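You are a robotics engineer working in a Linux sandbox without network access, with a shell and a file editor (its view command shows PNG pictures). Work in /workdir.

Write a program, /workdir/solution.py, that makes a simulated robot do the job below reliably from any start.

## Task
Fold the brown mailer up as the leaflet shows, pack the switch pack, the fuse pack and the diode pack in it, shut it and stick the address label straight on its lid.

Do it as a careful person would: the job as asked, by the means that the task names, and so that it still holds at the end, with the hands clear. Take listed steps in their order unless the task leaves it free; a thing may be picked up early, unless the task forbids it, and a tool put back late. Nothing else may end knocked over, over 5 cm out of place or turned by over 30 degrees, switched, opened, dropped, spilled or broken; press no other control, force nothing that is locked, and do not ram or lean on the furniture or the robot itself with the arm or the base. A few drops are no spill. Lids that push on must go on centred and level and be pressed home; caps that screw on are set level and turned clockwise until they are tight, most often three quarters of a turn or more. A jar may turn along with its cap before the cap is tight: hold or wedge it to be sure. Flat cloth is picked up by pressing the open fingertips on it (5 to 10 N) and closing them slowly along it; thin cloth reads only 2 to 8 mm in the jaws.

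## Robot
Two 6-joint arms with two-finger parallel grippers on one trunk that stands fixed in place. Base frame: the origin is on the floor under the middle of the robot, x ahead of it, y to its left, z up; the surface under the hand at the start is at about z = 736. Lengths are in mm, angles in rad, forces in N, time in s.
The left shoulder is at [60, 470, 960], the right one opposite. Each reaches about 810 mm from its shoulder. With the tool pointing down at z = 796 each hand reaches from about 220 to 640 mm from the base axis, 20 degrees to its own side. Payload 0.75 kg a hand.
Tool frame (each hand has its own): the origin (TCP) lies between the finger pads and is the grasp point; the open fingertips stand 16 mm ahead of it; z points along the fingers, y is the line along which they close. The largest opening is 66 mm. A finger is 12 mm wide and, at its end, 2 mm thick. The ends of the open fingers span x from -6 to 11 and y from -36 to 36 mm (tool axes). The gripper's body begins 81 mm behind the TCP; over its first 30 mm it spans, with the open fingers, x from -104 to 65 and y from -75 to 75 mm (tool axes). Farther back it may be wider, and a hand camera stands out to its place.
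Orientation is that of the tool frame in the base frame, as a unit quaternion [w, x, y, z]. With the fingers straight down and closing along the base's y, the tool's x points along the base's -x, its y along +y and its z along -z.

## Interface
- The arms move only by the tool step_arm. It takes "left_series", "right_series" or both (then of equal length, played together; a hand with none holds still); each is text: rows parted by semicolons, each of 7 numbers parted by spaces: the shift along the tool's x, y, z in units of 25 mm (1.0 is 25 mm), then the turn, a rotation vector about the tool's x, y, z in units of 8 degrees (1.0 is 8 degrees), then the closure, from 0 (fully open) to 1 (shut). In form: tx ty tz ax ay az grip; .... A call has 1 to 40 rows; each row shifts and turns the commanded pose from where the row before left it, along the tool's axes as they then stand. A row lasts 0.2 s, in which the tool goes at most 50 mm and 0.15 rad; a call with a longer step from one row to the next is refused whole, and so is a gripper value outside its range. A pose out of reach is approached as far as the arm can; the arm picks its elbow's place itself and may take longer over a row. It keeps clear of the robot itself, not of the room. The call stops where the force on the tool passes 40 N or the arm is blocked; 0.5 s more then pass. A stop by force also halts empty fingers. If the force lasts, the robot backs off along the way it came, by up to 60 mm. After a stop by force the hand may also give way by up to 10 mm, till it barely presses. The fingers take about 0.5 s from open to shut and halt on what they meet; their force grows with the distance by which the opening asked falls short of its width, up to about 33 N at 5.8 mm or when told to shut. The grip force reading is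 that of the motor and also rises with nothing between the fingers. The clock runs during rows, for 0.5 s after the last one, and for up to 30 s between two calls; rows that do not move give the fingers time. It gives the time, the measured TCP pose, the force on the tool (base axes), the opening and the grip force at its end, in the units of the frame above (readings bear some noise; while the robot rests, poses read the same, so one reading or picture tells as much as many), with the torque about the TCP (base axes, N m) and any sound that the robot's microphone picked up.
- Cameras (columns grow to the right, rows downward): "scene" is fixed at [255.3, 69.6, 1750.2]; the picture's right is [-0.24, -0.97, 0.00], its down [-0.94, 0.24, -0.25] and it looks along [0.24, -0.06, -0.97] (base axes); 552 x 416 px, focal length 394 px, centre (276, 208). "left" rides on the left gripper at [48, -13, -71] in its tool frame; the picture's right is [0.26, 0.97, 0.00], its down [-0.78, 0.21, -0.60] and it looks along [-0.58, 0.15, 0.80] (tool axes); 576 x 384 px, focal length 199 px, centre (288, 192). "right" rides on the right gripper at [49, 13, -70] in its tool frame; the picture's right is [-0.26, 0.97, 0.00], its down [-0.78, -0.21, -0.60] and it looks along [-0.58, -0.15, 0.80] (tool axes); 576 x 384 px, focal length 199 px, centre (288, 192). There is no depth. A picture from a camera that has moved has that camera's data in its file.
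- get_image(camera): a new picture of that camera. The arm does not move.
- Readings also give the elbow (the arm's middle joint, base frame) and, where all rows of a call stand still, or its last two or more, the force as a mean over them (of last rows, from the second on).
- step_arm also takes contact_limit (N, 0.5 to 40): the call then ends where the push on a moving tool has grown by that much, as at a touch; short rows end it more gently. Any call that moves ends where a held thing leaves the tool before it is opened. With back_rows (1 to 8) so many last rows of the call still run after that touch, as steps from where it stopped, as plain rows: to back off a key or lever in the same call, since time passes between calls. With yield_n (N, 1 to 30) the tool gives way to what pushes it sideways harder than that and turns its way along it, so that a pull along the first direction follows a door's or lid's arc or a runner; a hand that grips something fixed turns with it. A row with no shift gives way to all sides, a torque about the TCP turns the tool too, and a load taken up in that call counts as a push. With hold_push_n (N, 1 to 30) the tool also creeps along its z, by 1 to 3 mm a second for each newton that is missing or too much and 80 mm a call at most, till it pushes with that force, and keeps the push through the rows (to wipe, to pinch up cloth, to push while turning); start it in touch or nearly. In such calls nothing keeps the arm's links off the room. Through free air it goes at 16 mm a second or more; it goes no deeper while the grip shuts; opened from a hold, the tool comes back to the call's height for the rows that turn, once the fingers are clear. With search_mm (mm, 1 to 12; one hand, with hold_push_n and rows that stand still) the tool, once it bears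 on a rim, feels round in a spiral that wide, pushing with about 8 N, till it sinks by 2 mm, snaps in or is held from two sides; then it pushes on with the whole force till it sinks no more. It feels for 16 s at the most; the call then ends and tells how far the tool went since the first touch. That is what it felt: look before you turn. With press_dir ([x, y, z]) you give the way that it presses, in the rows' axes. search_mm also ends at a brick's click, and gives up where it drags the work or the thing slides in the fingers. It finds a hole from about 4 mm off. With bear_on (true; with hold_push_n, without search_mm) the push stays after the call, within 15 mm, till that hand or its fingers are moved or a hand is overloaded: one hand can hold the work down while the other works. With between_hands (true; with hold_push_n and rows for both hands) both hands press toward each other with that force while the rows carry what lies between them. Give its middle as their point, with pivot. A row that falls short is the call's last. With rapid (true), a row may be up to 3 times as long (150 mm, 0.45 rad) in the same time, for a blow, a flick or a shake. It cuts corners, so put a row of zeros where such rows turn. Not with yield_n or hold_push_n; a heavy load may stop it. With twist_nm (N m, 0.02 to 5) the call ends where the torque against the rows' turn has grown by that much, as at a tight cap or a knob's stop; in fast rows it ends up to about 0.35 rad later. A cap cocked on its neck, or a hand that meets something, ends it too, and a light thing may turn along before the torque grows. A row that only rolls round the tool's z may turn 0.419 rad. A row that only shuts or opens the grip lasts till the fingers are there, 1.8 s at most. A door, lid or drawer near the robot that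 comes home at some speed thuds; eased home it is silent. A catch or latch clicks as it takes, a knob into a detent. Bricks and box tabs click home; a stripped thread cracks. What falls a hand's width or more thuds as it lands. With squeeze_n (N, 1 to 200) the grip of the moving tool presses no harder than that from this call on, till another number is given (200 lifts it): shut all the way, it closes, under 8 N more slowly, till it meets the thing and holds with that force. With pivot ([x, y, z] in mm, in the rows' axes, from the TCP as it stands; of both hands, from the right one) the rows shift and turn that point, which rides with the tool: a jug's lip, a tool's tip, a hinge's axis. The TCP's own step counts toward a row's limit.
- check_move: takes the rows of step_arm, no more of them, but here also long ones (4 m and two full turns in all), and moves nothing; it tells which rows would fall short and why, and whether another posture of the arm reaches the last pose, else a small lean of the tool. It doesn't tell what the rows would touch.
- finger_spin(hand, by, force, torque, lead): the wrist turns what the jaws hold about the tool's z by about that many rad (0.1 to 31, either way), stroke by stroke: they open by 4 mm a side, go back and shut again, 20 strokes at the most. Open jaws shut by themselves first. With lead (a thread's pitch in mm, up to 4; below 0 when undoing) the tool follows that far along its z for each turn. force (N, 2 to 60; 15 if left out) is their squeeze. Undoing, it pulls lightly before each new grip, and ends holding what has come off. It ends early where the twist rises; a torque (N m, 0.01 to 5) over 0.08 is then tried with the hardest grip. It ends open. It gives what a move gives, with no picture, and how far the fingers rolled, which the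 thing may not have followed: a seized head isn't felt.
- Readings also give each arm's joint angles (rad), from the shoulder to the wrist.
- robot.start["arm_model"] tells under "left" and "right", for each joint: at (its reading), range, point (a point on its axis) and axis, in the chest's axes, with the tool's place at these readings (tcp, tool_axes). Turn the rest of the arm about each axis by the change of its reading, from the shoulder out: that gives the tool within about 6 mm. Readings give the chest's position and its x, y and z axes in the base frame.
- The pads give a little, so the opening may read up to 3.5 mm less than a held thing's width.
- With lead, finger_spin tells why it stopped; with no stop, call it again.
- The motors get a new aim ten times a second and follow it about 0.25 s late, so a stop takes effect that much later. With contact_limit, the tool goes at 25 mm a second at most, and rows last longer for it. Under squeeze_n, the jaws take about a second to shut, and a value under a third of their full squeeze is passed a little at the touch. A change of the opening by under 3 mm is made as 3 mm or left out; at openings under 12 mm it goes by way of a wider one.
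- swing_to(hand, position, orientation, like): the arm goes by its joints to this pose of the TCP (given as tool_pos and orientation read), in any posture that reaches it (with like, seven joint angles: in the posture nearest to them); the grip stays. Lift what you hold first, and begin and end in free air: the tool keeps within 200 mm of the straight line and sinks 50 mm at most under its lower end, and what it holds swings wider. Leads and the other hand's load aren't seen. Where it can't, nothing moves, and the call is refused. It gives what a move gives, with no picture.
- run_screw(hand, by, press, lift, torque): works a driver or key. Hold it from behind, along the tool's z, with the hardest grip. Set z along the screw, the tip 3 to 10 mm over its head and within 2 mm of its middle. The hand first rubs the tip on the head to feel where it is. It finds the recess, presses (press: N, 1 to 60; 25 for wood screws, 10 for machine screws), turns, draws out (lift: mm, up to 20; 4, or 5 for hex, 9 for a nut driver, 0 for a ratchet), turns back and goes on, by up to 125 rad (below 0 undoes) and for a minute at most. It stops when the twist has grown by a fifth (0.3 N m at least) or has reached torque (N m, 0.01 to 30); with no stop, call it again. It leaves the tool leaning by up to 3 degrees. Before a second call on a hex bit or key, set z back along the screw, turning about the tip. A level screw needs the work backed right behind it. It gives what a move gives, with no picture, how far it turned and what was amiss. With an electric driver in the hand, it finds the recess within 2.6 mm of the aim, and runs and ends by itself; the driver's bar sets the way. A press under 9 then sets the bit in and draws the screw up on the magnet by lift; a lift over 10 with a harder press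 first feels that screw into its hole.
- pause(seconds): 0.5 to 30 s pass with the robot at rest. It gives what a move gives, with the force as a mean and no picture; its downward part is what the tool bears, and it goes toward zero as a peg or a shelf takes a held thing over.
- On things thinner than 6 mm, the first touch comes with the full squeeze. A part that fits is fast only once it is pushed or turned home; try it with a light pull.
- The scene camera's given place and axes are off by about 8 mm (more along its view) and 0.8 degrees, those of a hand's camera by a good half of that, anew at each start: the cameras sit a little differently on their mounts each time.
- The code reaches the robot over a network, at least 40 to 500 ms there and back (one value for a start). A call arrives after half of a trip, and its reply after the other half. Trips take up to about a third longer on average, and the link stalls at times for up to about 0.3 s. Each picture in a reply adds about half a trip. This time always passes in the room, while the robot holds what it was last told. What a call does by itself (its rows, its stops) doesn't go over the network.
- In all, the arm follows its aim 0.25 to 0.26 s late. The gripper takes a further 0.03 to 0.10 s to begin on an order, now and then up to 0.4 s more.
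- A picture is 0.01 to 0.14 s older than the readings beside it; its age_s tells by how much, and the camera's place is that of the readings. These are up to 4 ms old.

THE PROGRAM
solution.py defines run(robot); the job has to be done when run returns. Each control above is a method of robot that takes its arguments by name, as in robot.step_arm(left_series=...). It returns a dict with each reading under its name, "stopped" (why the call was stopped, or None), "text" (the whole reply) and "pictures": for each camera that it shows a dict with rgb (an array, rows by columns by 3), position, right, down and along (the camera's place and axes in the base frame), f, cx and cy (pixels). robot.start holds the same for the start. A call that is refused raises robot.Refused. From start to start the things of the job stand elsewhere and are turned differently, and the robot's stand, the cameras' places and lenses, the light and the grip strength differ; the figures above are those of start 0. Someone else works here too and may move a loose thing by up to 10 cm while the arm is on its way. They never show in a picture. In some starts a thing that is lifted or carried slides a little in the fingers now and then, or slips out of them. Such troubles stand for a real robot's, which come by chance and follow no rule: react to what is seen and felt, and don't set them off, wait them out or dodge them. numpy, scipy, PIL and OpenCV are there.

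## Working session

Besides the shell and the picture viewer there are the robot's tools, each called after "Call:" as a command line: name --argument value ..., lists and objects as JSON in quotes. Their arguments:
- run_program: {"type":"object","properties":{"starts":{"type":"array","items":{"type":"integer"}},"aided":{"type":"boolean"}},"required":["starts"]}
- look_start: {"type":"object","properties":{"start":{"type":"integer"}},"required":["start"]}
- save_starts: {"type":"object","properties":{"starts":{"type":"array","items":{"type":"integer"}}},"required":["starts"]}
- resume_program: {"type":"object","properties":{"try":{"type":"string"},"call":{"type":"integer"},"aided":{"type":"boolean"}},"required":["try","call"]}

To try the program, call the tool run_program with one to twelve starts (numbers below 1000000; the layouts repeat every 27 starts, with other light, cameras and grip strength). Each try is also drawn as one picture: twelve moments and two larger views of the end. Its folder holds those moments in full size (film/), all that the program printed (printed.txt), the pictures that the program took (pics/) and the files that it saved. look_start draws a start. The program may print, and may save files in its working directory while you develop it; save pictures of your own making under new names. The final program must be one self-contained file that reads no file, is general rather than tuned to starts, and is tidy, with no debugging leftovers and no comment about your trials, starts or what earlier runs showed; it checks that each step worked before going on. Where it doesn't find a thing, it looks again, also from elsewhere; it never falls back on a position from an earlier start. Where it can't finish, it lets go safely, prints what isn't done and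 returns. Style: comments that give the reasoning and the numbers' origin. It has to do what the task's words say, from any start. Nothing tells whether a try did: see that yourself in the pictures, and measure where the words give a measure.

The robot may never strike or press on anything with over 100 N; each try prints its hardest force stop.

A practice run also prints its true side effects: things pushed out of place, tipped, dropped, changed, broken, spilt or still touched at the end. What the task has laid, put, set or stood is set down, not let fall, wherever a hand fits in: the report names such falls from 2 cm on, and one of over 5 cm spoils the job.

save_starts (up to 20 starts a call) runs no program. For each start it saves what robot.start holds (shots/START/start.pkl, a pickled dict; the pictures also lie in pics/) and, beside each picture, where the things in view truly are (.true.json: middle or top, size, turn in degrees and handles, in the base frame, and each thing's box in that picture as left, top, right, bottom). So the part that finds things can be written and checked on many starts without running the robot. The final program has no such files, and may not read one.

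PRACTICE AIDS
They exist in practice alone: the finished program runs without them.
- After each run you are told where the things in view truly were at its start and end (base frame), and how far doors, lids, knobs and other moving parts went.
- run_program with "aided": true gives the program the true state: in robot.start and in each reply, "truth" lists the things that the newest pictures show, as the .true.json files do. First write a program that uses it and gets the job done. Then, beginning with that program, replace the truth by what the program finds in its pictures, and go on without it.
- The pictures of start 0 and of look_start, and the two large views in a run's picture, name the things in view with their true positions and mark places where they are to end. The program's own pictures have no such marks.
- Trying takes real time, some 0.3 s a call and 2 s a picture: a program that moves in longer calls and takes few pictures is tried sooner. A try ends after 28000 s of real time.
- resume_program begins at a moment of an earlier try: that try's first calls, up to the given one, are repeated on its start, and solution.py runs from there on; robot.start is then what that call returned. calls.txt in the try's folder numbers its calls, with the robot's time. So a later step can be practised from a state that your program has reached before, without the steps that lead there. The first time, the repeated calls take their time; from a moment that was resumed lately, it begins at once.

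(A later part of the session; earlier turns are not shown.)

```bash
cd /workdir/dev && python3 - <<'E'
import sys,glob; sys.path[:0]=['/workdir']
from lib import *; from lp import entries
def tip(e,n):
    sent,q,sense,push,zero,trim,foot,mount=e['cmd'][n]
    rep=pose_of(Rotation.from_quat(np.roll(e[n+'_orientation'],-1)).as_matrix(),e[n+'_tool_pos'])
    return apply(foot@forward(SHOULDER[n],backward(SHOULDER[n],rep)+zero),TIP)
E=entries('143_start124')
for n in range(526,534):
    e=E[n]; t={x['name']:x for x in e.get('truth') or []}.get('fuse pack')
    print(n,tip(e,'left').round(),tip(e,'right').round(),t and (t['centre'],t['yaw'],t.get('tilt')))
E=entries('143_start122'); e=E[245]; print(e['right_joint angles'],e['cmd']['right'][1].round(2),[l for l in e['text'].split('\n') if 'reach' in l])
# jumps of things not near a hand
for d in sorted(glob.glob('/workdir/runs/143*')+glob.glob('/workdir/runs/131*')+glob.glob('/workdir/runs/10[67]*')):
    last={};near={};o=[]
    for n,e in entries(d.split('/')[-1]).items():
        if not e['cmd'] or 'left_tool_pos' not in e: continue
        tips=np.array([tip(e,a) for a in ('left','right')])
        for k in last: near[k]=min(near.get(k,1e9),norm(tips-last[k]).min())
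        for x in e.get('truth') or []:
            k=x['name']
            if k in (*PACKS,'brown mailer','label feeder'):
                c=np.array(x['centre'])
                if k in last and norm(c-last[k])>12 and near[k]>(330 if 'mailer' in k else 60): o.append(f'{n}:{k[:5]}{(c-last[k]).astype(int)}')
                last[k]=c; near[k]=norm(tips-c).min()
    if o: print(d[-12:],*o[:5])
E
```

```text
526 [238.  51. 794.] [ 279. -619. 1016.] ([230.0, 44.0, 747.0], -117.0, 0)
527 [238.  51. 794.] [ 279. -619. 1016.] ([230.0, 44.0, 747.0], -117.0, 0)
528 [226.  44. 761.] [ 279. -619. 1016.] ([230.0, 44.0, 747.0], -117.0, 0)
529 [227.  44. 755.] [ 279. -619. 1016.] ([230.0, 44.0, 747.0], -117.0, 0)
530 [227.  44. 755.] [ 279. -619. 1016.] ([230.0, 44.0, 747.0], -117.0, 0)
531 [273.  44. 749.] [ 279. -619. 1016.] ([251.0, 39.0, 755.0], -114.0, 90)
532 [287.  50. 789.] [ 279. -619. 1016.] ([251.0, 39.0, 755.0], -114.0, 90)
533 [ 325.  467. 1013.] [ 279. -620. 1015.] ([251.0, 39.0, 755.0], -114.0, 90)
[-0.417, 0.363, 0.0, 2.623, 1.353, 1.328, 1.794] [-0.21  0.63  2.42  1.6   1.3   1.68] ["right hand out of reach, approached as far as the arm can: row 1 (row 1: the arm would meet the robot's body; short by 14.0 mm and 0.017 rad)"]
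/106_start32 632:switc[-1 70  5] 633:switc[-28   2  -3] 633:fuse [-22   1  -3] 633:diode[-13   1  -3] 697:switc[128 -90   1]
/106_start33 556:switc[-41 121   2] 594:switc[12 -8  0] 601:switc[-15 158   4] 601:fuse [22 87  4] 663:switc[  71 -230    1]
/106_start37 495:switc[-10 -12   5] 495:fuse [  0 -82   4] 495:diode[  27 -152    4] 496:switc[ -5 -13  -4] 496:fuse [ -1 -14  -3]
/106_start38 545:switc[29 10  3] 545:fuse [ 35 -58   3] 545:diode[  34 -146    4] 546:switc[-31 -36  -2] 546:fuse [-19 -38  -2]
/106_start42 631:switc[ 21 107   7] 631:fuse [10 38  7] 632:switc[ 2 81 -3] 632:fuse [18 76 -3] 632:diode[37 70 -3]
/106_start46 841:switc[  5 -16   0] 848:switc[ 92 207   3] 848:fuse [ 64 137   4] 849:switc[-32 -62  -2] 849:fuse [ -3 -78  -3]
/106_start47 683:switc[20 38  1] 761:switc[ 22 121   1] 761:fuse [ 59 124   1] 761:diode[102 120   2] 809:switc[ -40 -205   16]
/106_start48 526:switc[ -4 -37   2] 526:fuse [ -4 -45   2] 559:switc[-35  76   2] 559:fuse [ 2 42  2] 559:diode[41 13  2]
/107_start28 633:diode[  43 -110    3] 634:switc[-25 -17  -2] 634:fuse [-19 -19  -2] 634:diode[-12 -21  -2] 644:switc[-25 -18   1]
/107_start29 488:switc[-16   5  -2] 540:switc[  99 -137    0] 540:fuse [  76 -125    0] 540:diode[  48 -116    0] 550:switc[ 10 -10   0]
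/107_start30 504:switc[58 93  2] 504:fuse [72 27  3] 504:diode[104 -55   3] 505:fuse [ 4 85 -3] 505:diode[-28  72  -3]
/107_start36 538:switc[ 18 -24   1] 605:switc[-94  58   2] 605:fuse [-60  20   2] 605:diode[-18  -7   2] 658:switc[  81 -193    1]
/107_start39 524:switc[-24 -26   1] 592:switc[-35 -60   0] 592:fuse [ 20 -94   0] 592:diode[  71 -135    0] 721:switc[98 34  1]
/107_start40 565:fuse [ 58 -56   3] 565:diode[  44 -131    3] 566:switc[-39 -11  -2] 566:fuse [-18 -20  -2] 566:diode[  7 -26  -2]
/107_start43 466:diode[ 26 -74   0] 541:switc[-41  96   0] 541:fuse [-4 49  0] 594:switc[  65 -192    0] 594:fuse [  42 -185    0]
/107_start44 542:switc[ -3 -39   1] 542:fuse [ 19 -42   1] 561:switc[56 16  1] 561:fuse [15 13  1] 603:switc[-36  37   1]
/107_start45 521:switc[15 33  1] 521:fuse [ 16 -36   1] 521:diode[  24 -115    2] 641:switc[104 -74   0] 641:fuse [ 81 -65   0]
/107_start49 530:switc[60 30  2] 530:fuse [35 12  2] 556:switc[-18 -68   4] 556:fuse [  11 -125    3] 556:diode[  33 -200    3]
/107_start50 747:switc[-56  18   0] 747:fuse [-20 -19   0] 747:diode[ 19 -64   0] 800:fuse [ 32 122   0] 800:diode[ 59 129   0]
/131_start51 493:diode[ 72 -76   3] 494:switc[-78   6  -2] 494:fuse [-60  -1  -2] 552:switc[ 124 -133    1] 552:fuse [ 100 -121    1]
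/131_start52 466:fuse [ 6 21  0] 659:switc[25  1  2] 731:switc[-81 154   4] 731:fuse [-42 119   4] 731:diode[ 4 88  4]
/131_start53 469:switc[-67 164   1] 469:fuse [-40 105   1] 469:diode[-3 45  1] 521:switc[ 162 -168    0] 521:fuse [ 139 -158    0]
/131_start61 449:switc[-27 -75   0] 450:switc[ -5 -12   0] 518:switc[31 35  3] 518:fuse [ 14 -35   3] 518:diode[  12 -118    3]
/131_start69 589:switc[33 70  1] 589:fuse [62 12  1] 589:diode[ 99 -55   0] 646:switc[-50 146   1] 646:fuse [-21 158   1]
/131_start71 471:switc[ 29 -10   2] 471:fuse [29 -9  2] 509:switc[26 74  5] 509:diode[ 21 -69   5] 510:switc[-52  23  -4]
/131_start76 498:fuse [ 66 -34   0] 498:diode[  58 -113    0] 499:switc[-57 -31   0] 499:fuse [-39 -38   0] 499:diode[-18 -42   0]
/131_start77 54:diode[-11 -17   0] 526:diode[ 68 -81   2] 583:fuse [ 61 102   1] 583:diode[ 85 111   1] 594:switc[10  9  0]
/131_start81 536:switc[ -34 -131    2] 536:fuse [ -16 -134    2] 545:switc[ -8 -22   1] 545:fuse [ -2 -24   1] 565:switc[43 53  1]
/131_start85 423:switc[-15 -76   1] 488:diode[  4 -94   3] 489:switc[-35   8  -1] 489:fuse [-17   1  -2] 546:switc[ 101 -149    0]
143_start109 530:switc[-60  79   2] 530:fuse [-34  13   3] 530:diode[ -6 -67   3] 585:switc[ 151 -132    1] 585:fuse [ 125 -126    1]
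143_start111 518:switc[60 86  3] 518:fuse [83 20  4] 518:diode[109 -52   4] 519:switc[ 12 103  -2] 519:fuse [-17  94  -3]
143_start113 558:switc[-3 73  1] 558:diode[ 59 -63   1] 614:switc[  52 -176    1] 614:fuse [  24 -162    1] 614:diode[ -11 -151    1]
143_start114 564:switc[ 48 133   1] 617:switc[ -3 -39   1] 617:fuse [ -2 -39   1] 643:switc[-36 177   1] 643:fuse [  2 145   1]
143_start117 590:switc[ 17 -38   2] 599:switc[19 -4  2] 666:switc[-37 193   1] 666:fuse [ -1 165   1] 666:diode[ 40 136   1]
143_start118 508:switc[  11 -172    3] 529:switc[-14 115   2] 595:diode[100 -91   6] 596:fuse [-17  -1  -5] 596:diode[-34 -11  -5]
143_start120 634:switc[-85  47   1] 634:fuse [-61  40   1] 634:diode[-33  30   1] 690:switc[  95 -166    1] 690:fuse [  65 -158    1]
143_start121 559:switc[-4 72  2] 559:diode[  7 -88   2] 616:switc[ 130 -179    1] 616:fuse [ 106 -169    1] 616:diode[  78 -158    1]
143_start122 619:switc[-23 120   1] 619:fuse [ 3 52  1] 680:switc[  67 -201    1] 680:fuse [  37 -188    1] 680:diode[  10 -171    1]
143_start124 522:switc[  0 -59   1]
143_start126 560:switc[55 34  9] 560:fuse [ 39 -37   8] 561:switc[-17   3  -8] 624:switc[  62 -111    0] 640:switc[  9 -10   0]
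```

```bash
cd /workdir/dev && cat > pk.py <<'E'
"""pk.py run name first last"""
import sys,glob; sys.path[:0]=['/workdir']
from lib import *; from lp import entries
def tip(e,n):
    sent,q,sense,push,zero,trim,foot,mount=e['cmd'][n]
    rep=pose_of(Rotation.from_quat(np.roll(e[n+'_orientation'],-1)).as_matrix(),e[n+'_tool_pos'])
    return apply(foot@forward(SHOULDER[n],backward(SHOULDER[n],rep)+zero),TIP)
I=lambda v:','.join('%d'%round(x) for x in v)
a=sys.argv[1:]
for run,name,f,l in zip(a[::4],a[1::4],a[2::4],a[3::4]):
    E=entries(run); o=[]; c=None; last=None
    for n in range(int(f),int(l)+1):
        e=E.get(n) or {}; t={x['name']:x for x in e.get('truth') or []}.get(name+' pack')
        if t: c=t['centre']
        if c and e.get('call')=='step_arm':
            arm=min(('left','right'),key=lambda k:norm(tip(e,k)-c))
            s=(f"{I(c)}/{t['yaw']:.0f}/{t.get('tilt')}" if t else '?')+f" w{e[arm+'_gripper_width']:.0f}"
            if s!=last: o.append(f"{n} t{I(tip(e,arm)-c)} {s}")
            last=s
    print(run,*o,sep=' | ')
E
python3 pk.py 103_start4 diode 640 653 106_start42 switch 552 566 107_start29 diode 446 460 131_start53 fuse 48 59 143_start121 fuse 503 515 106_start47 switch 48 57 107_start43 diode 490 499 131_start61 switch 445 453 131_start77 diode 48 56 143_start114 fuse 575 590 143_start120 fuse 557 572
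```

```text
103_start4 | 640 t15,-160,92 406,197,753/-25/0 w31 | 643 t36,-156,103 406,197,753/-25/0 w66 | 645 t13,-13,61 406,197,753/-25/0 w57 | 649 t-24,68,20 439,125,753/-27/0 w57 | 651 t-29,71,0 439,125,753/-27/0 w27 | 653 t-112,343,261 439,125,753/-27/0 w66
106_start42 | 552 t80,163,272 248,303,744/-43/0 w65 | 557 t8,-3,60 248,303,744/-43/0 w62 | 561 t-38,-40,20 292,341,744/-43/0 w62 | 564 t-44,-35,1 292,341,744/-43/0 w32 | 566 t35,127,275 292,341,744/-43/0 w66
107_start29 | 448 t3,-173,93 340,193,751/-176/0 w31 | 451 t4,-185,101 340,193,751/-176/0 w66 | 453 t4,-1,58 340,193,751/-176/0 w59 | 456 t-95,35,19 426,157,751/-177/0 w59 | 458 t-104,35,1 426,157,751/-177/0 w28 | 460 t-99,310,260 426,157,751/-177/0 w64
131_start53 | 48 t-171,-300,179 387,74,751/133/0 w66 | 52 t0,-5,56 387,74,751/133/0 w53 | 55 t56,9,16 333,64,751/132/0 w53 | 56 t60,10,1 333,64,751/131/0 w53 | 57 t58,11,-5 333,64,751/131/0 w24 | 59 t-6,405,264 333,64,751/131/0 w66
143_start121 | 503 t-21,-209,5 385,233,741/48/0 w39 | 504 t-6,-203,96 385,233,741/48/0 w66 | 506 t15,20,60 385,233,741/48/0 w54 | 509 t-28,48,19 423,197,741/49/0 w54 | 512 t-33,42,-1 423,197,741/49/0 w23 | 513 t-33,43,-2 423,197,741/49/0 w54 | 515 t-96,273,270 423,197,741/49/0 w66
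106_start47 | 48 t94,-126,108 325,-55,741/-101/0 w66 | 54 t-8,-7,57 333,-34,741/-102/0 w63 | 56 t-17,472,271 345,-4,741/-103/0 w66
107_start43 | 491 t-99,-101,93 458,123,752/113/0 w31 | 494 t-85,-106,102 458,123,752/113/0 w66 | 496 t-33,92,57 458,123,752/113/0 w57 | 498 t-129,345,257 458,123,752/113/0 w66
131_start61 | 445 t-175,-86,200 557,196,741/-4/0 w66 | 449 t5,70,64 530,121,741/-3/0 w63 | 450 t18,85,58 525,109,741/-2/0 w63 | 452 t-196,363,272 525,109,741/-2/0 w66
131_start77 | 48 t-25,-417,96 354,99,749/-20/0 w66 | 52 t35,53,57 321,47,749/-19/0 w58 | 54 t15,441,268 310,30,749/-22/0 w64
143_start114 | 575 t-5,-6,-3 426,105,800/38/1 w31 | 576 t-2,4,-3 329,-91,841/-80/1 w31 | 580 t-1,5,-3 327,-92,838/-80/0 w31 | 581 t-1,5,-4 329,-103,771/-80/0 w31 | 582 t-1,4,-4 329,-106,779/-80/1 w31 | 583 t-1,4,-4 330,-106,774/-80/0 w31 | 584 t-2,5,-4 329,-106,762/-80/0 w31 | 585 t0,16,105 337,-103,748/-80/0 w66
143_start120 | 557 t-5,5,1 311,45,794/-100/0 w31 | 558 t-11,2,2 372,-66,898/-20/10 w31 | 559 t-11,4,3 369,-67,835/-40/3 w31 | 562 t-10,3,2 369,-63,837/-42/3 w31 | 563 t-10,3,2 377,-71,767/-42/3 w31 | 564 t-10,4,3 377,-71,753/-42/3 w31 | 565 t-17,14,103 385,-65,746/-42/0 w66
```

```bash
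cd /workdir && grep -h 'DELIVER.* pack' runs/143*/log.txt | grep -o '[a-z]* pack\|seen.*' | tr '\n' ' ' | sed 's/ pack//g; s/switch/\nswitch/g; s/seen//g' | cut -c1-200; grep -v SAVED runs/143_start114/log.txt | awk '$1>574 && $1<625' | cut -c1-50; ls runs/143_start114/pics/*.png | awk -F/ '{print $4}' | awk -F_ '$1>590 && $1<650' | tr '\n' ' '; sed -n '586,590p' runs/143_start114/calls.txt | cut -c1-90
```

```text
switch [-33, 4]/89 [-29,6,10]/89/0 fuse [5, 5]/-90 [7,8,10]/-89/0 diode [40, 1]/-90 [43,4,10]/-90/0 
switch [-33, 5]/86 [-35,7,11]/86/0 fuse [4, 3]/-90 [2,5,11]/90/0 diode [39, 1]/-89 [37,4,11]/-89/0 
switch [-35, 3]/-89 [-31,1,11]/-89/0 fuse [5, 4]/90 [8,2,11]/-90/0 diode [41, 5]/-88 [44,3,11]/-87/0 
switch [-35, 5]/90 [-33,4,12]/90/0 fuse fuse [6, 5]/-90 [5,2,12]/90/0 diode [40, 0]/-90 [38,-2,12]/-89/0 
switch [-34, 4]/90 [-31,3,10]/89/0 fuse [5, 5]/-90 [7,5,10]/90/0 diode [37, 6]/89 [39,6,10]/89/0 
switch [-35, 7]/88 [-33,5,11]/89/0 fuse [4, 3]/89 [6,1,11]/90/0 diode [44, 3]/90 [45,2,11]/-89/0 
switch [-36, 1]/89 [-39,5,11]/89/0 fuse fuse [5, 5]/-90 [1,9,11]/90/0 diode [40, 3]/-90 [36,7,11]/-89/0 
switch [-32, 4]/88 [-33,5,12]/87/0 fuse fuse [5, 4]/90 [4,7,12]/89/0 diode [40, 6]/-90 [38,7,12]/90/0 
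switch [-32, 4]/90 [-29,6,11]/90/0 fuse [3, 7]/90 [6,8,11]/90/0 diode [37, 2]/-90 [40,4,11]/-90/0 
switch [-33, 3]/89 [-36,3,11]/-90/0 fuse fuse fuse fuse fuse fuse 
switch [-31, 5]/-90 [-34,-1,12]/90/0 fuse [5, 3]/-90 [2,-3,12]/-90/0 diode [37, -1]/89 [35,-7,12]/89/0 
579 1207s look 1 fit201 (342.3,-100.8)/-170.1 F90 
579 1207s engage L@[-7,0,-7] az180 el75 r0 f0
603 1269s DELIVER 557 fuse pack t pick575l @579
603 1269s SETBACK the fuse pack is not in sight.
605 1274s look 0 fit99 (343.4,-103.7)/-170.1 F90 B
610 1285s look 2 fit361 (341.9,-99.7)/-169.9 F90 B
611 1285s DELIVER 610 fuse pack seen[6, 5]/-90 [5,
614 1298s look 1 fit111 (341.8,-99.2)/-170.1 F90 B
618 1309s tow R@[55,-94,2] az-90 el0 r90 f0(340.0,
620 1309s look 1 fit126 (339.0,-138.3)/-170.3 F90 
591_right.png 593_left.png 602_scene.png 603_left.png 610_left.png 611_right.png 613_scene.png 615_left.png 617_left.png 619_left.png 621_right.png 623_right.png 625_left.png 627_right.png 629_scene.png 632_scene.png 633_left.png 634_right.png 635_left.png 637_scene.png 638_right.png 643_scene.png 644_right.png 646_right.png 586 1220.8 s get_image
587 1221.5 s get_image
588 1227.6 s step_arm
589 1227.9 s get_image
590 1233.6 s step_arm
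```

```bash
cd /workdir && P=runs/143_start114/pics; python3 dev/sheet.py 3 0.75 $P/610_left.png $P/613_scene.png $P/615_left.png $P/617_left.png $P/634_right.png $P/635_left.png
```

```text
(no output)
```

View /workdir/v/s.png

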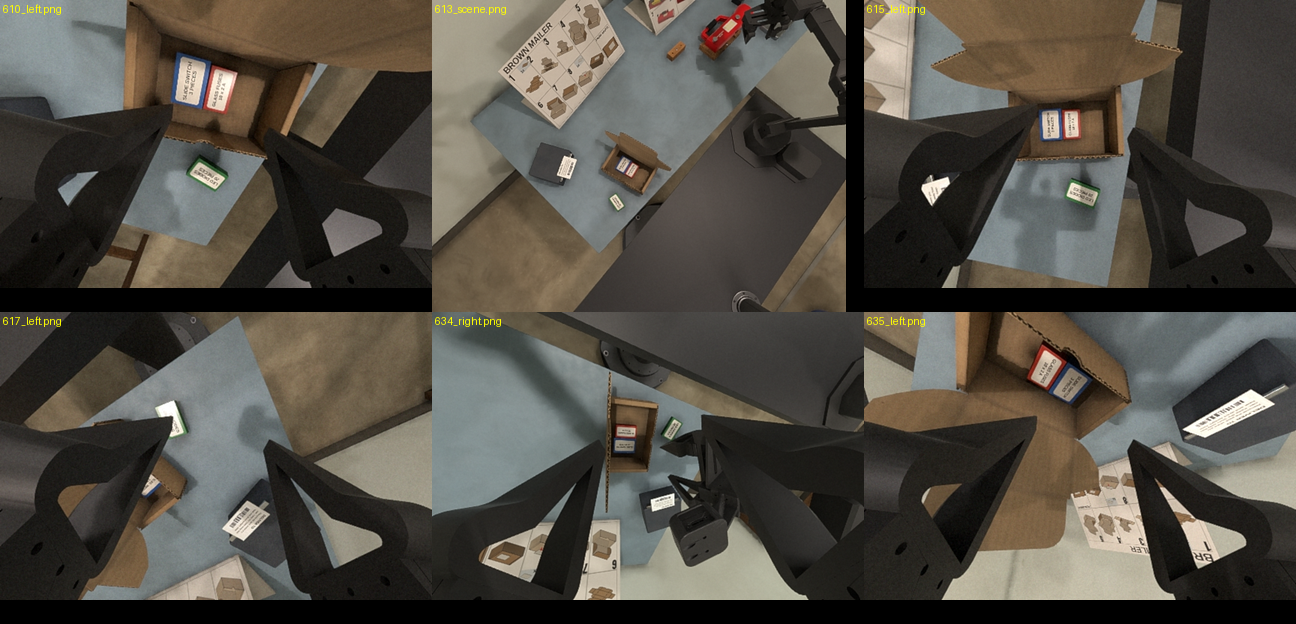

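```bash
cd /workdir/dev && cat > views.py <<'E'
import sys,glob,json,gzip,pickle,re; sys.path[:0]=['/workdir']
from lib import *; from lp import entries
from PIL import Image
def run_views(run):
    """n -> function giving the View; and entries"""
    d='/workdir/runs/'+run; E=entries(run)
    z=pickle.load(gzip.open(sorted(glob.glob(d+'/state_*'),key=lambda s:int(s.split('_')[-1][:-3]))[-1]))
    pics=sorted((f for f in glob.glob(d+'/pics/*.png') if not f.split('/')[-1].startswith('000')),key=lambda f:int(f.split('/')[-1].split('_')[0]))
    ns=[n for n,e in E.items() if e['call']=='get_image']; assert len(ns)==len(pics),(len(ns),len(pics))
    F=dict(zip(ns,pics))
    def view(n):
        f,e=F[n],E[n]; p=json.load(open(f[:-3]+'json')); p['rgb']=np.array(Image.open(f).convert('RGB')); c=e['camera']
        if c=='scene': pose=z['rig']['scene_pose']
        else:
            sent,q,sense,push,zero,trim,foot,mount=e['cmd'][c]
            k=n
            while c+'_tool_pos' not in E[k]: k-=1
            rep=pose_of(Rotation.from_quat(np.roll(E[k][c+'_orientation'],-1)).as_matrix(),E[k][c+'_tool_pos'])
            pose=foot@forward(SHOULDER[c],backward(SHOULDER[c],rep)+zero)@mount
        return View(p,pose,z['rig']['table_colours'][c])
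    return E,F,view
E
cat > t_inbox.py <<'E'
from views import *
import os
if not os.path.exists('/tmp/inbox.pkl'):
    C=[]
    for d in sorted(glob.glob('/workdir/runs/143*')+glob.glob('/workdir/runs/131*')):
        run=d.split('/')[-1]; E,F,view=run_views(run)
        for l in open(d+'/log.txt'):
            m=re.search(r'DELIVER \d+ (\w+ pack).* @(\d+)',l)
            if m:
                ns=[n for n in F if n>int(m[2])][:2]; M=Mailer(*E[ns[0]]['mailer'])
                v=min(map(view,ns),key=lambda v:norm(v.eye-M.pose[:3,3]))
                for k in ('grey','warmth','tint','card','table','not_card'): delattr(v,k)
                v.rgb=np.float32(v.rgb); C.append((run,m[1],v,M.pose))
    pickle.dump(C,open('/tmp/inbox.pkl','wb'))
C=pickle.load(open('/tmp/inbox.pkl','rb')); names=list(PACKS); R={}
for run,name,v,P in C:
    for n in names: R.setdefault((n,names.index(n)<=names.index(name),name),[]).append(spot_closely(v,n,ON_CARD,P@pack_place(n))[0])
for k,v in sorted(R.items()): print(k,np.percentile(v,[0,10,50,90,100]).round(2))
E
python3 t_inbox.py
```

```text
('diode pack', False, 'fuse pack') [0.06 0.09 0.12 0.14 0.19]
('diode pack', False, 'switch pack') [0.11 0.16 0.19 0.22 0.24]
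('diode pack', True, 'diode pack') [0.55 0.68 0.7  0.73 0.77]
('fuse pack', False, 'switch pack') [0.07 0.17 0.18 0.2  0.22]
('fuse pack', True, 'diode pack') [0.52 0.54 0.57 0.64 0.65]
('fuse pack', True, 'fuse pack') [0.52 0.57 0.66 0.68 0.7 ]
('switch pack', True, 'diode pack') [0.54 0.56 0.67 0.73 0.76]
('switch pack', True, 'fuse pack') [0.67 0.73 0.77 0.8  0.82]
('switch pack', True, 'switch pack') [0.4  0.88 0.92 0.95 0.96]
```

```bash
cd /workdir && grep -n "def trunk_gap" -B3 -A16 src/30_kinematics.py; grep -l "out of reach" runs/1[0-4]*/log.txt | tr '\n' ' '; cd dev; python3 - <<'E'
import sys,glob,re; sys.path[:0]=['/workdir']
from lib import *; from lp import entries
for d in sorted(glob.glob('/workdir/runs/143*')+glob.glob('/workdir/runs/131*')+glob.glob('/workdir/runs/10[67]*')):
    if 'hand out of reach' not in open(d+'/log.txt').read(): continue
    for n,e in entries(d.split('/')[-1]).items():
        for l in e.get('text','').split('\n'):
            if 'out of reach' in l:
                a=l.split()[0]; sent,q=e['cmd'][a][:2]
                print(d[-12:],n,a,q.round(2),'gap',trunk_gap(SHOULDER[a],sent).round(),sent[:3,3].round(),l[50:150])
E
```

```text
53-    return np.minimum(np.minimum(q - JOINT_LOW, JOINT_HIGH - q).min(-1), camera_side)
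54-
55-
56:def trunk_gap(shoulder, tool):
57-    """The robot keeps the centre line of an arm 222 mm from the base's axis.  This is how much farther it is."""
58-    wrist = apply(tool, -HAND * Z)
59-    points = [shoulder + share * (wrist - shoulder) for share in (0.7, 0.85, 1)]
60-    return norm(np.array(points + [apply(tool, -HAND / 2 * Z), tool[..., :3, 3]]) * LEVEL).min(0) - 222
61-
62-
63-def shut_hand():
64-    """Balls (x, y, z, radius in the tool frame) that fill the shut hand, and how they move as it opens."""
65-    balls = []
66-    for back in (3, 8, 15, 24, 36, 52, 70):  # each finger is a wedge that widens from its tip
67-        r = min(1 + 0.21 * back, 14)
68-        balls += [(x, side * 0.95 * r, TIP_Z - back, r) for side in (-1, 1)
69-                  for x in (TIP_X[0] - 0.4 * back + r, TIP_X[1] + 0.24 * back - r)]
70-    opening = np.sign(balls) * [0, 0.5, 0, 0]
71-    balls += [(x, y, -90, 15) for x in (-10, 10) for y in (-63, 63)]  # the ends of the fingers' rail
72-    balls += [(0, y, -95, 24) for y in (-36, 36)]
runs/101_start3/log.txt runs/101_start6/log.txt runs/103_start7/log.txt runs/131_start61/log.txt runs/131_start62/log.txt runs/143_start122/log.txt /131_start62 182 right [-0.51  0.63  2.65  1.59  1.31 -1.71] gap 228.0 [ 263. -365.  862.] arm can: row 1 (row 1: the arm would meet the robot's body; short by 5.0 mm and 0.017 rad)
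143_start122 245 right [-0.21  0.63  2.42  1.6   1.3   1.68] gap 226.0 [ 309. -323.  858.] arm can: row 1 (row 1: the arm would meet the robot's body; short by 14.0 mm and 0.017 rad)
```

```bash
cd /workdir && python3 - <<'E'
exec(open('dev/ed.py').read())
sub('70',"(85, 110, 135), (-58, -25, 25, 58))","(85, 110, 135), (-42, -25, 25, 42))")
sub('70','''    """The finger starts high on the lid and slides toward its hinge, so as not to break that one."""''','''    """The finger starts high on the lid and slides toward its hinge, so as not to break that one.
    It keeps 25 mm from the tuck flap's sides, as the blank turns a little about the other hand."""''')
sub('80',"""        if not turning:  # the pack is slid, so nothing may lie between
            balls = np.hstack([balls, (balls + np.r_[old[:3, 3], 10]) / 2])
""","""        if not turning:  # The pack is slid: nothing may lie between, and broadside on it would roll over.
            lengthwise = abs(unit(spots[:, :3, 3] - old[:3, 3]) @ old[:3, 0]) > cosd(38)
            spots, balls = spots[lengthwise], np.hstack([balls, (balls + np.r_[old[:3, 3], 10]) / 2])[lengthwise]
""")
sub('80',"""            score, pose = spot_closely(view, name, ON_CARD, place)
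            if score > SURE:
                return pose""","""            score, pose = spot_closely(view, name, ON_CARD, place)
            if score > SURE_IN_BOX:
                return pose""")
sub('50',"""more than this, and nothing else does
""","""more than this, and nothing else does
SURE_IN_BOX = 0.45  # there a pack has its neighbours in the picture too
""")
E
./go.sh x_job 143_start124/state_513 143_start113/state_684 143_start119/state_207 | tail -3; python3 dev/mock.py 143_start113/state_684 | tail -3;  python3 dev/mock.py 143_start119/state_207 | grep -m2 -e engage -e SETB
```

```text
619 1325s FOLD 606 shut lid @607 > 
626 1344s DELIVER 619 label pick625l False [-308,-126,75]/15/0
626 1344s gauge_label:2678 < lay_label:2658 < lay:2988 < work:2800 < main:3003 < run:2945 TypeError("<lambda>() got an unexpected keyword argument 'turns'")
685 1314s DELIVER 684 label False [-330,-532,233]/-37/88
685 1314s gauge_label:2678 < lay_label:2658 < lay:2988 < work:2800 < main:3003 < run:2945 TypeError("<lambda>() got an unexpected keyword argument 'turns'")
213 374s engage L@[-42,250,0] az90 el15 r180 f20 R@[-140,-25,3] az-120 el43 r225 f0
231 458s engage L@[118,69,0] az-0 el45 r225 f35 R@[-62,-94,2] az-90 el0 r270 f0
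```

Call:
resume_program --try "143_start113" --call 684 --aided true

```text
start 113: the program crashed; ended at 1439 s after 66 calls; force stops 0; side effects: none; picture: runs/144_start113/film.png
truly, at the start (base frame, mm): brown mailer middle [483.0, -221.0, 751.0], turned -131.0 degrees; switch pack middle [357.0, 49.0, 757.0], turned 148.0 degrees; brown mailer inside top [486.0, -223.0, 752.0], turned -131.0 degrees; fuse pack middle [453.0, 124.0, 757.0], turned 171.0 degrees; diode pack middle [320.0, 213.0, 757.0], turned -158.0 degrees; address label middle [577.0, 152.0, 825.0], turned -78.0 degrees; brown mailer right front ear middle [355.0, -245.0, 751.0], turned to -0.0 degrees (shut 90.0, open 0.0); brown mailer front wall middle [421.0, -167.0, 751.0], turned to 0.0 degrees (shut 90.0, open 0.0); brown mailer right outer wall middle [408.0, -308.0, 751.0], turned to -0.0 degrees (shut 90.0, open 0.0); brown mailer right wall top middle [386.0, -334.0, 751.0], turned to -0.0 degrees (shut 90.0, open 0.0); brown mailer right inner wall middle [364.0, -360.0, 751.0], turned to -0.0 degrees (shut 90.0, open 0.0); brown mailer left front ear middle [488.0, -90.0, 751.0], turned to -0.0 degrees (shut 90.0, open 0.0); brown mailer right back ear middle [478.0, -352.0, 751.0], turned to 0.0 degrees (shut 90.0, open 0.0); brown mailer back wall middle [546.0, -275.0, 751.0], turned to -0.0 degrees (shut 90.0, open 0.0); brown mailer left outer wall middle [558.0, -133.0, 751.0], turned to -0.0 degrees (shut 90.0, open 0.0); label feeder middle [636.0, 164.0, 787.0], turned -78.0 degrees
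truly, at the end (base frame, mm): address label middle [332.0, -122.0, 813.0], turned -148.0 degrees; thumb screw middle [514.0, -593.0, 808.0], turned -87.0 degrees; thumb screw middle [522.0, -735.0, 808.0], turned -87.0 degrees; case cover middle [534.0, -694.0, 809.0], turned -87.0 degrees; torch body middle [534.0, -694.0, 786.0], turned -87.0 degrees; grip clip middle [579.0, -655.0, 792.0], turned -87.0 degrees; scrap tray middle [406.0, -898.0, 762.0], turned -87.0 degrees
truly, parts that move: brown mailer right front ear turns from 90 (shut) to 0 (open) degrees: -0 at the start, -2.4 to 129.8 on the way, 89.4 at the end; brown mailer front wall turns from 90 (shut) to 0 (open) degrees: 0 at the start, -0.2 to 136.4 on the way, 89.2 at the end; brown mailer right outer wall turns from 90 (shut) to 0 (open) degrees: -0 at the start, -0 to 90.4 on the way, 89.6 at the end; brown mailer right wall top turns from 90 (shut) to 0 (open) degrees: -0 at the start, -0.1 to 142.1 on the way, 87.8 at the end; brown mailer right inner wall turns from 90 (shut) to 0 (open) degrees: -0 at the start, -0 to 94.7 on the way, 91.5 at the end; brown mailer left front ear turns from 90 (shut) to 0 (open) degrees: -0 at the start, -2.4 to 149.6 on the way, 89.4 at the end; brown mailer right back ear turns from 90 (shut) to 0 (open) degrees: 0 at the start, -7.4 to 144.3 on the way, 89.5 at the end; brown mailer back wall turns from 90 (shut) to 0 (open) degrees: -0 at the start, -0 to 139.8 on the way, 91.2 at the end
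The mailer is packed, shut and labelled.
test
```

```bash
cd /workdir && ./l.sh 144
```

```text
692 1320s DELIVER 684 label False [17,7,90]/-3/43
692 1320s SETBACK the left arm cannot follow a line.
708 1349s drag (340.0,-120.0)/-141.9
736 1398s DELIVER 697 label ERR707[ d60/0] d L@[-8,-10,62] az-145 el10 r271 f0 R@[18,16,64] az30 el68 r270 f0 seen[19, 7]/-7 [18,5,64]/-7/3
739 1403s engage R@[19,7,63] az180 el80 r270 f0
749 1434s DELIVER 736 dab @739
750 1439s DONE 248s real
```

```bash
cd /workdir && sed -i 's/S.spot_closely=lambda v,n,c,g,\*a:/S.spot_closely=lambda v,n,c,g,*a,**k:/' dev/mock.py; cd dev; sed -i 's/\*o\[-9:\]/*o[-int(__import__("os").environ.get("N",9)):]/' lab3.py; N=16 python3 lab3.py 144; python3 tr4.py 144_start113 715 734; grep look ../runs/144_start113/log.txt | cut -c1-60
```

```text
144_start113|11,92:-2/42|9,88:-3/43|11,79:-2/34|10,76:-1/24|10,76:-7/26|10,76:-7/27|9,76:-7/27|9,76:-8/27|9,76:-8/26|9,76:-9/28|7,64:-7/3|5,64:-7/3|7,64:-7/3|6,64:-7/3|7,64:-7/3|6,64:-7/3
715 M-18,58,2/0/0 l -10,2,120 e0,0,2 f2,-15,4 w0
716 M-18,58,2/0/0 l -11,4,103 e0,2,5 f0,-6,4 w0
717 M-18,58,2/0/0 l -11,4,101 e-1,2,3 f-1,5,3 w0
718 M-18,58,2/0/0 l -11,1,97 e0,-1,-2 f1,-11,4 w0
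719 M-18,58,2/0/0 l -10,3,86 e0,0,0 f1,-16,6 w0
720 M-18,58,2/0/0 l -10,0,81 e0,4,13 f1,-9,14 w0
721 M-18,58,2/0/0 l -11,0,81 e0,4,14 f0,-9,13 w0 r 21,18,109 e-2,-1,1 f-2,1,5 w0
722 M-18,58,2/0/0 l -11,0,81 e0,4,14 f0,-10,13 w0 r 21,18,109 e-2,-1,1 f-1,1,5 w0
723 M-18,58,2/0/0 l -11,0,81 e0,4,14 f0,-9,13 w0 r 14,12,73 e-3,-3,3 f-2,1,6 w0
724 M-18,58,2/0/0 l -11,0,81 e0,4,13 f0,-8,12 w0 r 15,14,72 e-2,-2,2 f-3,-1,6 w0
725 M-18,58,2/0/0 l -11,0,81 e0,4,13 f1,-8,13 w0 r 15,14,72 e-2,-2,2 f-2,-1,6 w0
726 M-18,58,2/0/0 l -11,0,81 e0,4,13 f2,-7,12 w0 r 15,14,72 e-2,-2,2 f-8,-3,9 w0
727 M-18,58,2/0/0 l -11,0,80 e0,4,13 f2,-9,13 w0 r 15,14,72 e-1,-1,2 f-7,-4,8 w0
728 M-18,58,2/0/0 l -11,1,80 e0,4,13 f1,-7,12 w0 r 15,14,72 e-1,-1,1 f-8,-4,9 w0
729 M-18,58,2/0/0 l -11,1,80 e0,5,13 f1,-9,13 w0 r 16,15,71 e-1,0,1 f-9,-4,9 w0
730 M-18,58,2/0/0 l -11,1,80 e0,5,13 f1,-6,13 w0 r 16,15,71 e-1,0,6 f-2,-4,24 w0
731 M-18,58,2/0/0 l -10,0,81 e0,4,13 f0,-10,13 w0 r 19,16,69 e3,1,-1 f8,1,7 w0
732 M-18,58,2/0/0 l -77,-38,107 e2,-2,-2 f-2,16,-7 w0 r 21,16,66 e4,1,-5 f5,1,6 w0
733 M-18,58,2/0/0 l -77,-38,107 e2,-2,-2 f-3,16,-6 w0 r 25,18,108 e-2,-2,-2 f0,0,-9 w0
734 M-18,58,2/0/0
687 1314s look 1 fit175 (383.2,-149.1)/-141.7 F90 B90 lid92 
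694 1326s look 0 fit128 (388.6,-144.9)/-141.8 F90 B90 lid92 
697 1331s look 1 fit298 (383.1,-146.5)/-141.9 F90 B90 lid94 
700 1338s look 1 fit309 (384.0,-147.1)/-141.8 F90 B90 lid94 
707 1346s look 1 fit110 (335.2,-113.4)/-141.0 F90 B90 lid94 
710 1349s look 1 fit257 (335.6,-111.6)/-141.1 F90 B90 lid94 
713 1356s look 1 fit228 (332.1,-111.4)/-140.7 F90 B90 lid94 
735 1398s look 0 fit128 (340.3,-109.7)/-141.1 F90 B90 lid94 
739 1403s look 1 fit246 (334.9,-111.8)/-141.2 F90 B90 lid94 
```

```bash
cd /workdir && ls && wc -l src/*.py && cat build.py && cat go.sh all.sh j.sh k.sh
```

```text
all.sh
build.py
dev
go.sh
j.sh
k.sh
l.sh
lg.sh
lib.py
mock
mock_old
pics
runs
shots
solution.py
src
src_ctx6
start0
tru.py
v
w.sh
    24 src/00_head.py
    99 src/10_geometry.py
   181 src/20_mailer.py
    98 src/30_kinematics.py
   247 src/35_arms.py
   180 src/40_vision.py
   117 src/45_shape.py
   196 src/50_room.py
   353 src/55_strokes.py
   221 src/58_planning.py
   227 src/60_bench.py
   191 src/65_handling.py
   162 src/70_folding.py
   145 src/75_packing.py
   228 src/80_fetching.py
   147 src/90_job.py
  2816 total
"""python3 build.py [devtail.py]: concatenates src/*.py into lib.py and, with a tail or 'final', solution.py"""
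import glob,sys
text='\n\n'.join(open(f).read() for f in sorted(glob.glob('/workdir/src/*.py')))
open('/workdir/lib.py','w').write(text)
if len(sys.argv)>1:
    tail='' if sys.argv[1]=='final' else '\n\n'+open('/workdir/dev/hooks.py').read()+'\n\n'+''.join(open(f).read() for f in sys.argv[1:])
    compile(text+tail,'solution.py','exec'); open('/workdir/solution.py','w').write(text+tail)
#!/bin/bash
# go.sh tail state : build and dry-run
cd /workdir; [ -n "$2" ] && echo "${@:2}" > dev/resume.txt; python3 build.py dev/aid.py dev/$1.py && python3 dev/mock.py | tail -${N:-14} | cut -c1-200
#!/bin/bash
# all.sh tail [layouts]: mock over layouts
cd /workdir; python3 build.py dev/aid.py dev/$1.py || exit; L=${@:2}; [ -z "$L" ] && L=$(seq 0 26)
mkdir -p /tmp/allsol; cp solution.py /tmp/allsol/; export SOLDIR=/tmp/allsol OMP_NUM_THREADS=1 OPENBLAS_NUM_THREADS=1
echo $L | tr ' ' '\n' | xargs -P${P:-2} -I{} sh -c 'timeout 900 python3 dev/mock.py {} >/dev/null 2>&1'
for s in $L; do f=/tmp/mock/$s/log.txt; if grep -q DONE $f; then echo -n "$s:d$(grep -c drag $f)t$(grep -c tow $f)s$(grep -c SETB $f) "; else echo -n "$s:FAIL[$(tail -1 $f | cut -d" " -f3- | sed "s/SETBACK //;s/there is no place.*/place/;s/the arms find no hold.*/hold/" | cut -c1-150)] "; fi; done
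#!/bin/bash
# j.sh [run prefix]: terse job logs
cd /workdir/runs; p=${1:-$(ls | tail -1 | cut -c1-3)}; for d in $p*; do echo "== $d"; grep -v -e SAVED -e ' look ' -e ' engage ' -e ' drag ' -e ' tow ' -e fit_arms.22 $d/log.txt | sed 's/^[0-9]* [0-9]*s \(FOLD\|DELIVER\) //' | tail -${N:-60} | cut -c1-${W:-130}; done
#!/bin/bash
# k.sh run : only the steps that had setbacks
cd /workdir/runs; for d in $1*; do echo "== $d"; grep -v -e SAVED -e ' look ' -e ' engage ' -e ' drag ' -e ' tow ' -e fit_arms.22 $d/log.txt | grep -B1 -e SETBACK -e STOP -e GiveUp -e Error | grep -v '^--' | sed 's/^[0-9]* [0-9]*s \(FOLD\|DELIVER\) //; s/^[0-9]* [0-9]*s SETBACK/   !/' | head -${N:-12} | cut -c1-${W:-150}; done
```

```bash
cd /workdir && cat src/75_packing.py
```

```text
# ---------------------------------------------------------------------------
# The packs and the label
# ---------------------------------------------------------------------------
# A grip is the tool's pose in the frame of a thing, which lies in the middle
# of its top.  Grips take the place of the axes in a stroke's ways.

TRAY = Mailer().bent({name: 90 for name in NAMES if 'wall' in name or 'ear' in name})
NOWHERE = Mailer(shift(1e4 * X))  # for strokes that are not told in the mailer's frame
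# The packs go in side by side, in this order, and close together, as the lid's wings need the room at both ends.
# For each: the x at which it enters, the x at which it ends, and how far above the floor it is let go.
# No finger fits between two packs, so the tips stay just above the neighbour's top.
PACK_PLACES = {'switch pack': (-32, -32, 3), 'fuse pack': (14, 2, 8), 'diode pack': (41, 37, 8)}
# Where the leaflet has the label, on the outside of the lid.
LABEL_PLACE = turn(X, 180, (0, 82, 0)) @ shift(18 * X)
LABEL_SLOPE = 13  # of the hand that takes the label; any flatter, and it would meet the table


def grips(spots, azimuths, elevations, rolls):
    ways = all_ways(spots, azimuths, elevations, rolls)
    return ways._replace(axes=placed(ways.axes, TIP, ways.spot), finger=np.where(ways.axes[:, 2, 1] > 0, -1, 1))


def pack_grips():
    """Across the pack, leaning along it: in the box the hand has to lean away from the lid."""
    return grips([(x, 0, -7) for x in (-14, -7, 0, 7, 14)], (0, 180), (67, 71, 75, 79, 83), [0])


def any_grips():
    """Across the pack, leaning far along it or a little to its side."""
    ways = grips([(0, 0, -10)], range(0, 360, 90), (55, 65, 75, 85), range(0, 360, 90))
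    return some(ways, abs(ways.axes[:, 1, 1]) > 0.95)


def label_grips():
    """On the edge that overhangs the feeder."""
    ways = grips([(x, -14, 0) for x in (-26, 0, 26)], np.arange(-150, -29, 15), [LABEL_SLOPE], (90, 270))
    return some(ways, abs(ways.spot[:, 0] + 34 * ways.axes[:, 0, 2]) < 13)


def height_of(name):
    return PACK_HEIGHT if name in PACKS else LABEL_HEIGHT


def width_of(name):
    return PACKS[name][1] if name in PACKS else 0.0


def taking(name, ways):
    """Pick a thing up.  This is told in a frame on the table under it.  The label is drawn off its feeder forward."""
    width, pose = width_of(name), shift(height_of(name) * Z)
    away = 10 * Z if name in PACKS else 14 * Z - 12 * Y

    def keys_for(shape, ways):
        around = Key(pose @ ways.axes, width + 22, shape, speed=30)
        held = around._replace(gap=max(width - 8, 0), wait=1.4)
        clear = held._replace(tool=shift(away) @ held.tool, wait=0.0)
        return [backed_off(around, 55, 5), backed_off(around, 18, 0), around, held, clear, backed_off(clear, 0, 40)]

    return Stroke(NOWHERE, ways._replace(cost=np.zeros(len(ways.cost))), keys_for, picking=True)


def pack_place(name):
    return lying(PACK_PLACES[name][1], 4, CARD + PACK_HEIGHT, 90)


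def either_way(ways):
    """Each grip twice: follow is by how much the thing is turned where it ends."""
    turns = np.repeat([0, 180], len(ways.cost))
    return some(ways, np.tile(np.arange(len(ways.cost)), 2))._replace(follow=turns, cost=np.zeros(len(turns)))


def stow_pack(name, ways, toll):
    """Lower a pack into the box and move it to its place, which pushes its neighbour along."""
    width, (entry, end, hover) = width_of(name), PACK_PLACES[name]
    walls = [f'{side} {part}' for side in SIDES for part in ('wall top', 'inner wall')]

    def keys_for(shape, ways):
        def key(x):
            # The fingers widen upward, so near a wall the hand has to lean away from it.
            lean = turn(Y, -1.5 * np.sign(x) * max(abs(x) + width / 2 - 50, 0))
            pose = shift([x, 4, CARD + PACK_HEIGHT + hover]) @ lean @ turn(Z, 90 + ways.follow)
            return Key(pose @ ways.axes, width - 8, shape, walls, 20)

        entered, down = key(entry), key(end)
        free = down._replace(gap=width + 6, wait=0.8)
        return [backed_off(entered, 45, 45 - hover), backed_off(entered, 0, 22 - hover), entered, down, free,
                backed_off(free, 0, 20)._replace(speed=40), backed_off(free, 45, 45)._replace(gap=OPEN)]

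    return Task([Stroke(TRAY, either_way(ways), keys_for, toll=toll)])


def stick_label(shape, ways, toll):
    """Lay the label on the lid, far edge first, so steeply that the lower finger clears the box.  The other
    hand presses the far half on.  Then the fingers that hold it let go and slide out."""
    def keys_for(shape, ways):
        held = ways.axes @ turn(X, LABEL_SLOPE * ways.finger, TIP)
        # Held aslant, the label bends partly along the fingertips' edge, which turns it by a degree or so.
        place = shape.frame['lid'] @ LABEL_PLACE @ turn(Z, ways.follow - 1.5 * held[:, 0, 2])
        tip = apply(held, TIP) * LEVEL
        length = LABEL[1] / 2 - tip[:, 1:2]
        # The far edge is kept level: a label that lands on a corner twists as it is flattened.
        tilt = np.degrees(np.arcsin(sind(27) / np.maximum(held[:, 1, 2], 0.65)))
        # The hand swings down about that edge.  It gives some slack, as a pull would turn the label in the fingers.
        tips = [tip + (length * (1 - cosd(slope)) + slack) * Y + length * sind(slope) * Z
                for slope, slack in zip(np.linspace(tilt[:, None] + 3, np.degrees(5 / length), 4), (0, 1, 2, 2.5))]
        arc = [Key(place @ placed(turn(X, -tilt) @ held, TIP, point), 0, shape, NAMES, 12) for point in tips]
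        free = arc[-1]._replace(tool=arc[-1].tool @ shift(-7 * np.outer(ways.finger, Y)), gap=14.0, wait=0.4)
        out = free._replace(tool=shift(-30 * unit(free.tool[:, :3, 2] * LEVEL)) @ free.tool, wait=0.0)
        return [backed_off(arc[0], 0, 32), backed_off(arc[0], 0, 12), *arc, free, out, backed_off(out, 50, 20)]

    ways, place = either_way(ways), shape.frame['lid'] @ LABEL_PLACE
    # Upside down the label is as straight, but it is better if it reads like the print on the lid.
    # A hand that holds it far aslant does not get as low.
    ways = ways._replace(spot=apply(place @ turn(Z, ways.follow) @ ways.axes, TIP),
                         cost=ways.follow / 60 + 5 * ways.axes[:, 0, 2] ** 4)
    spots = apply(place, [(x, y, 0) for x in (-22, 0, 22) for y in (-14, 14)])
    return Task([Stroke(shape, ways, keys_for, toll=toll), pressing(shape, spots, push=-15 * Z)],
                lambda held, pressed: np.where(abs(held - pressed)[..., 1] > 18, 0, np.inf))


def press_label(shape, pose):
    """Dab the label down all over; rubbing would drag the box along."""
    spots = apply(pose, [(x, y, 0) for x in (0, 14, 28, -14, -28) for y in (0, 16, -16)])

    def keys_for(shape, ways):
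        dabs = [Key(touching(ways.axes, 1, 0, spot, -Z), 0, shape, speed=25, push=-9 * Z, wait=0.4) for spot in spots]
        hops = [key for dab in dabs for key in (backed_off(dab, 0, 8), dab, backed_off(dab, 0, 8))]
        return [backed_off(dabs[0], 20, 25), *hops, backed_off(dabs[0], 60, 10)._replace(gap=OPEN)]

    return Task([Stroke(shape, all_ways(spots[:1], ALL_ROUND[::2], (54, 68, 80), UPPER_ROLLS), keys_for)])


def delivery(shape, name, ways, toll):
    return stow_pack(name, ways, toll) if name in PACKS else stick_label(shape, ways, toll)


def only(chosen):
    """A toll that leaves a stroke to one arm."""
    return lambda arm, ways, stations: 0 if arm is chosen else np.inf


def blocking(shape, stations, balls):
    """By station and set of balls: inf where the mailer is in their way, else 0."""
    balls = moved_balls(inverse(stations)[:, None], balls.reshape(-1, 4)).reshape(len(stations), *balls.shape)
    return np.where((shape.distance(balls[..., :3]) - balls[..., 3]).min(-1) > 20, 0, np.inf)
```

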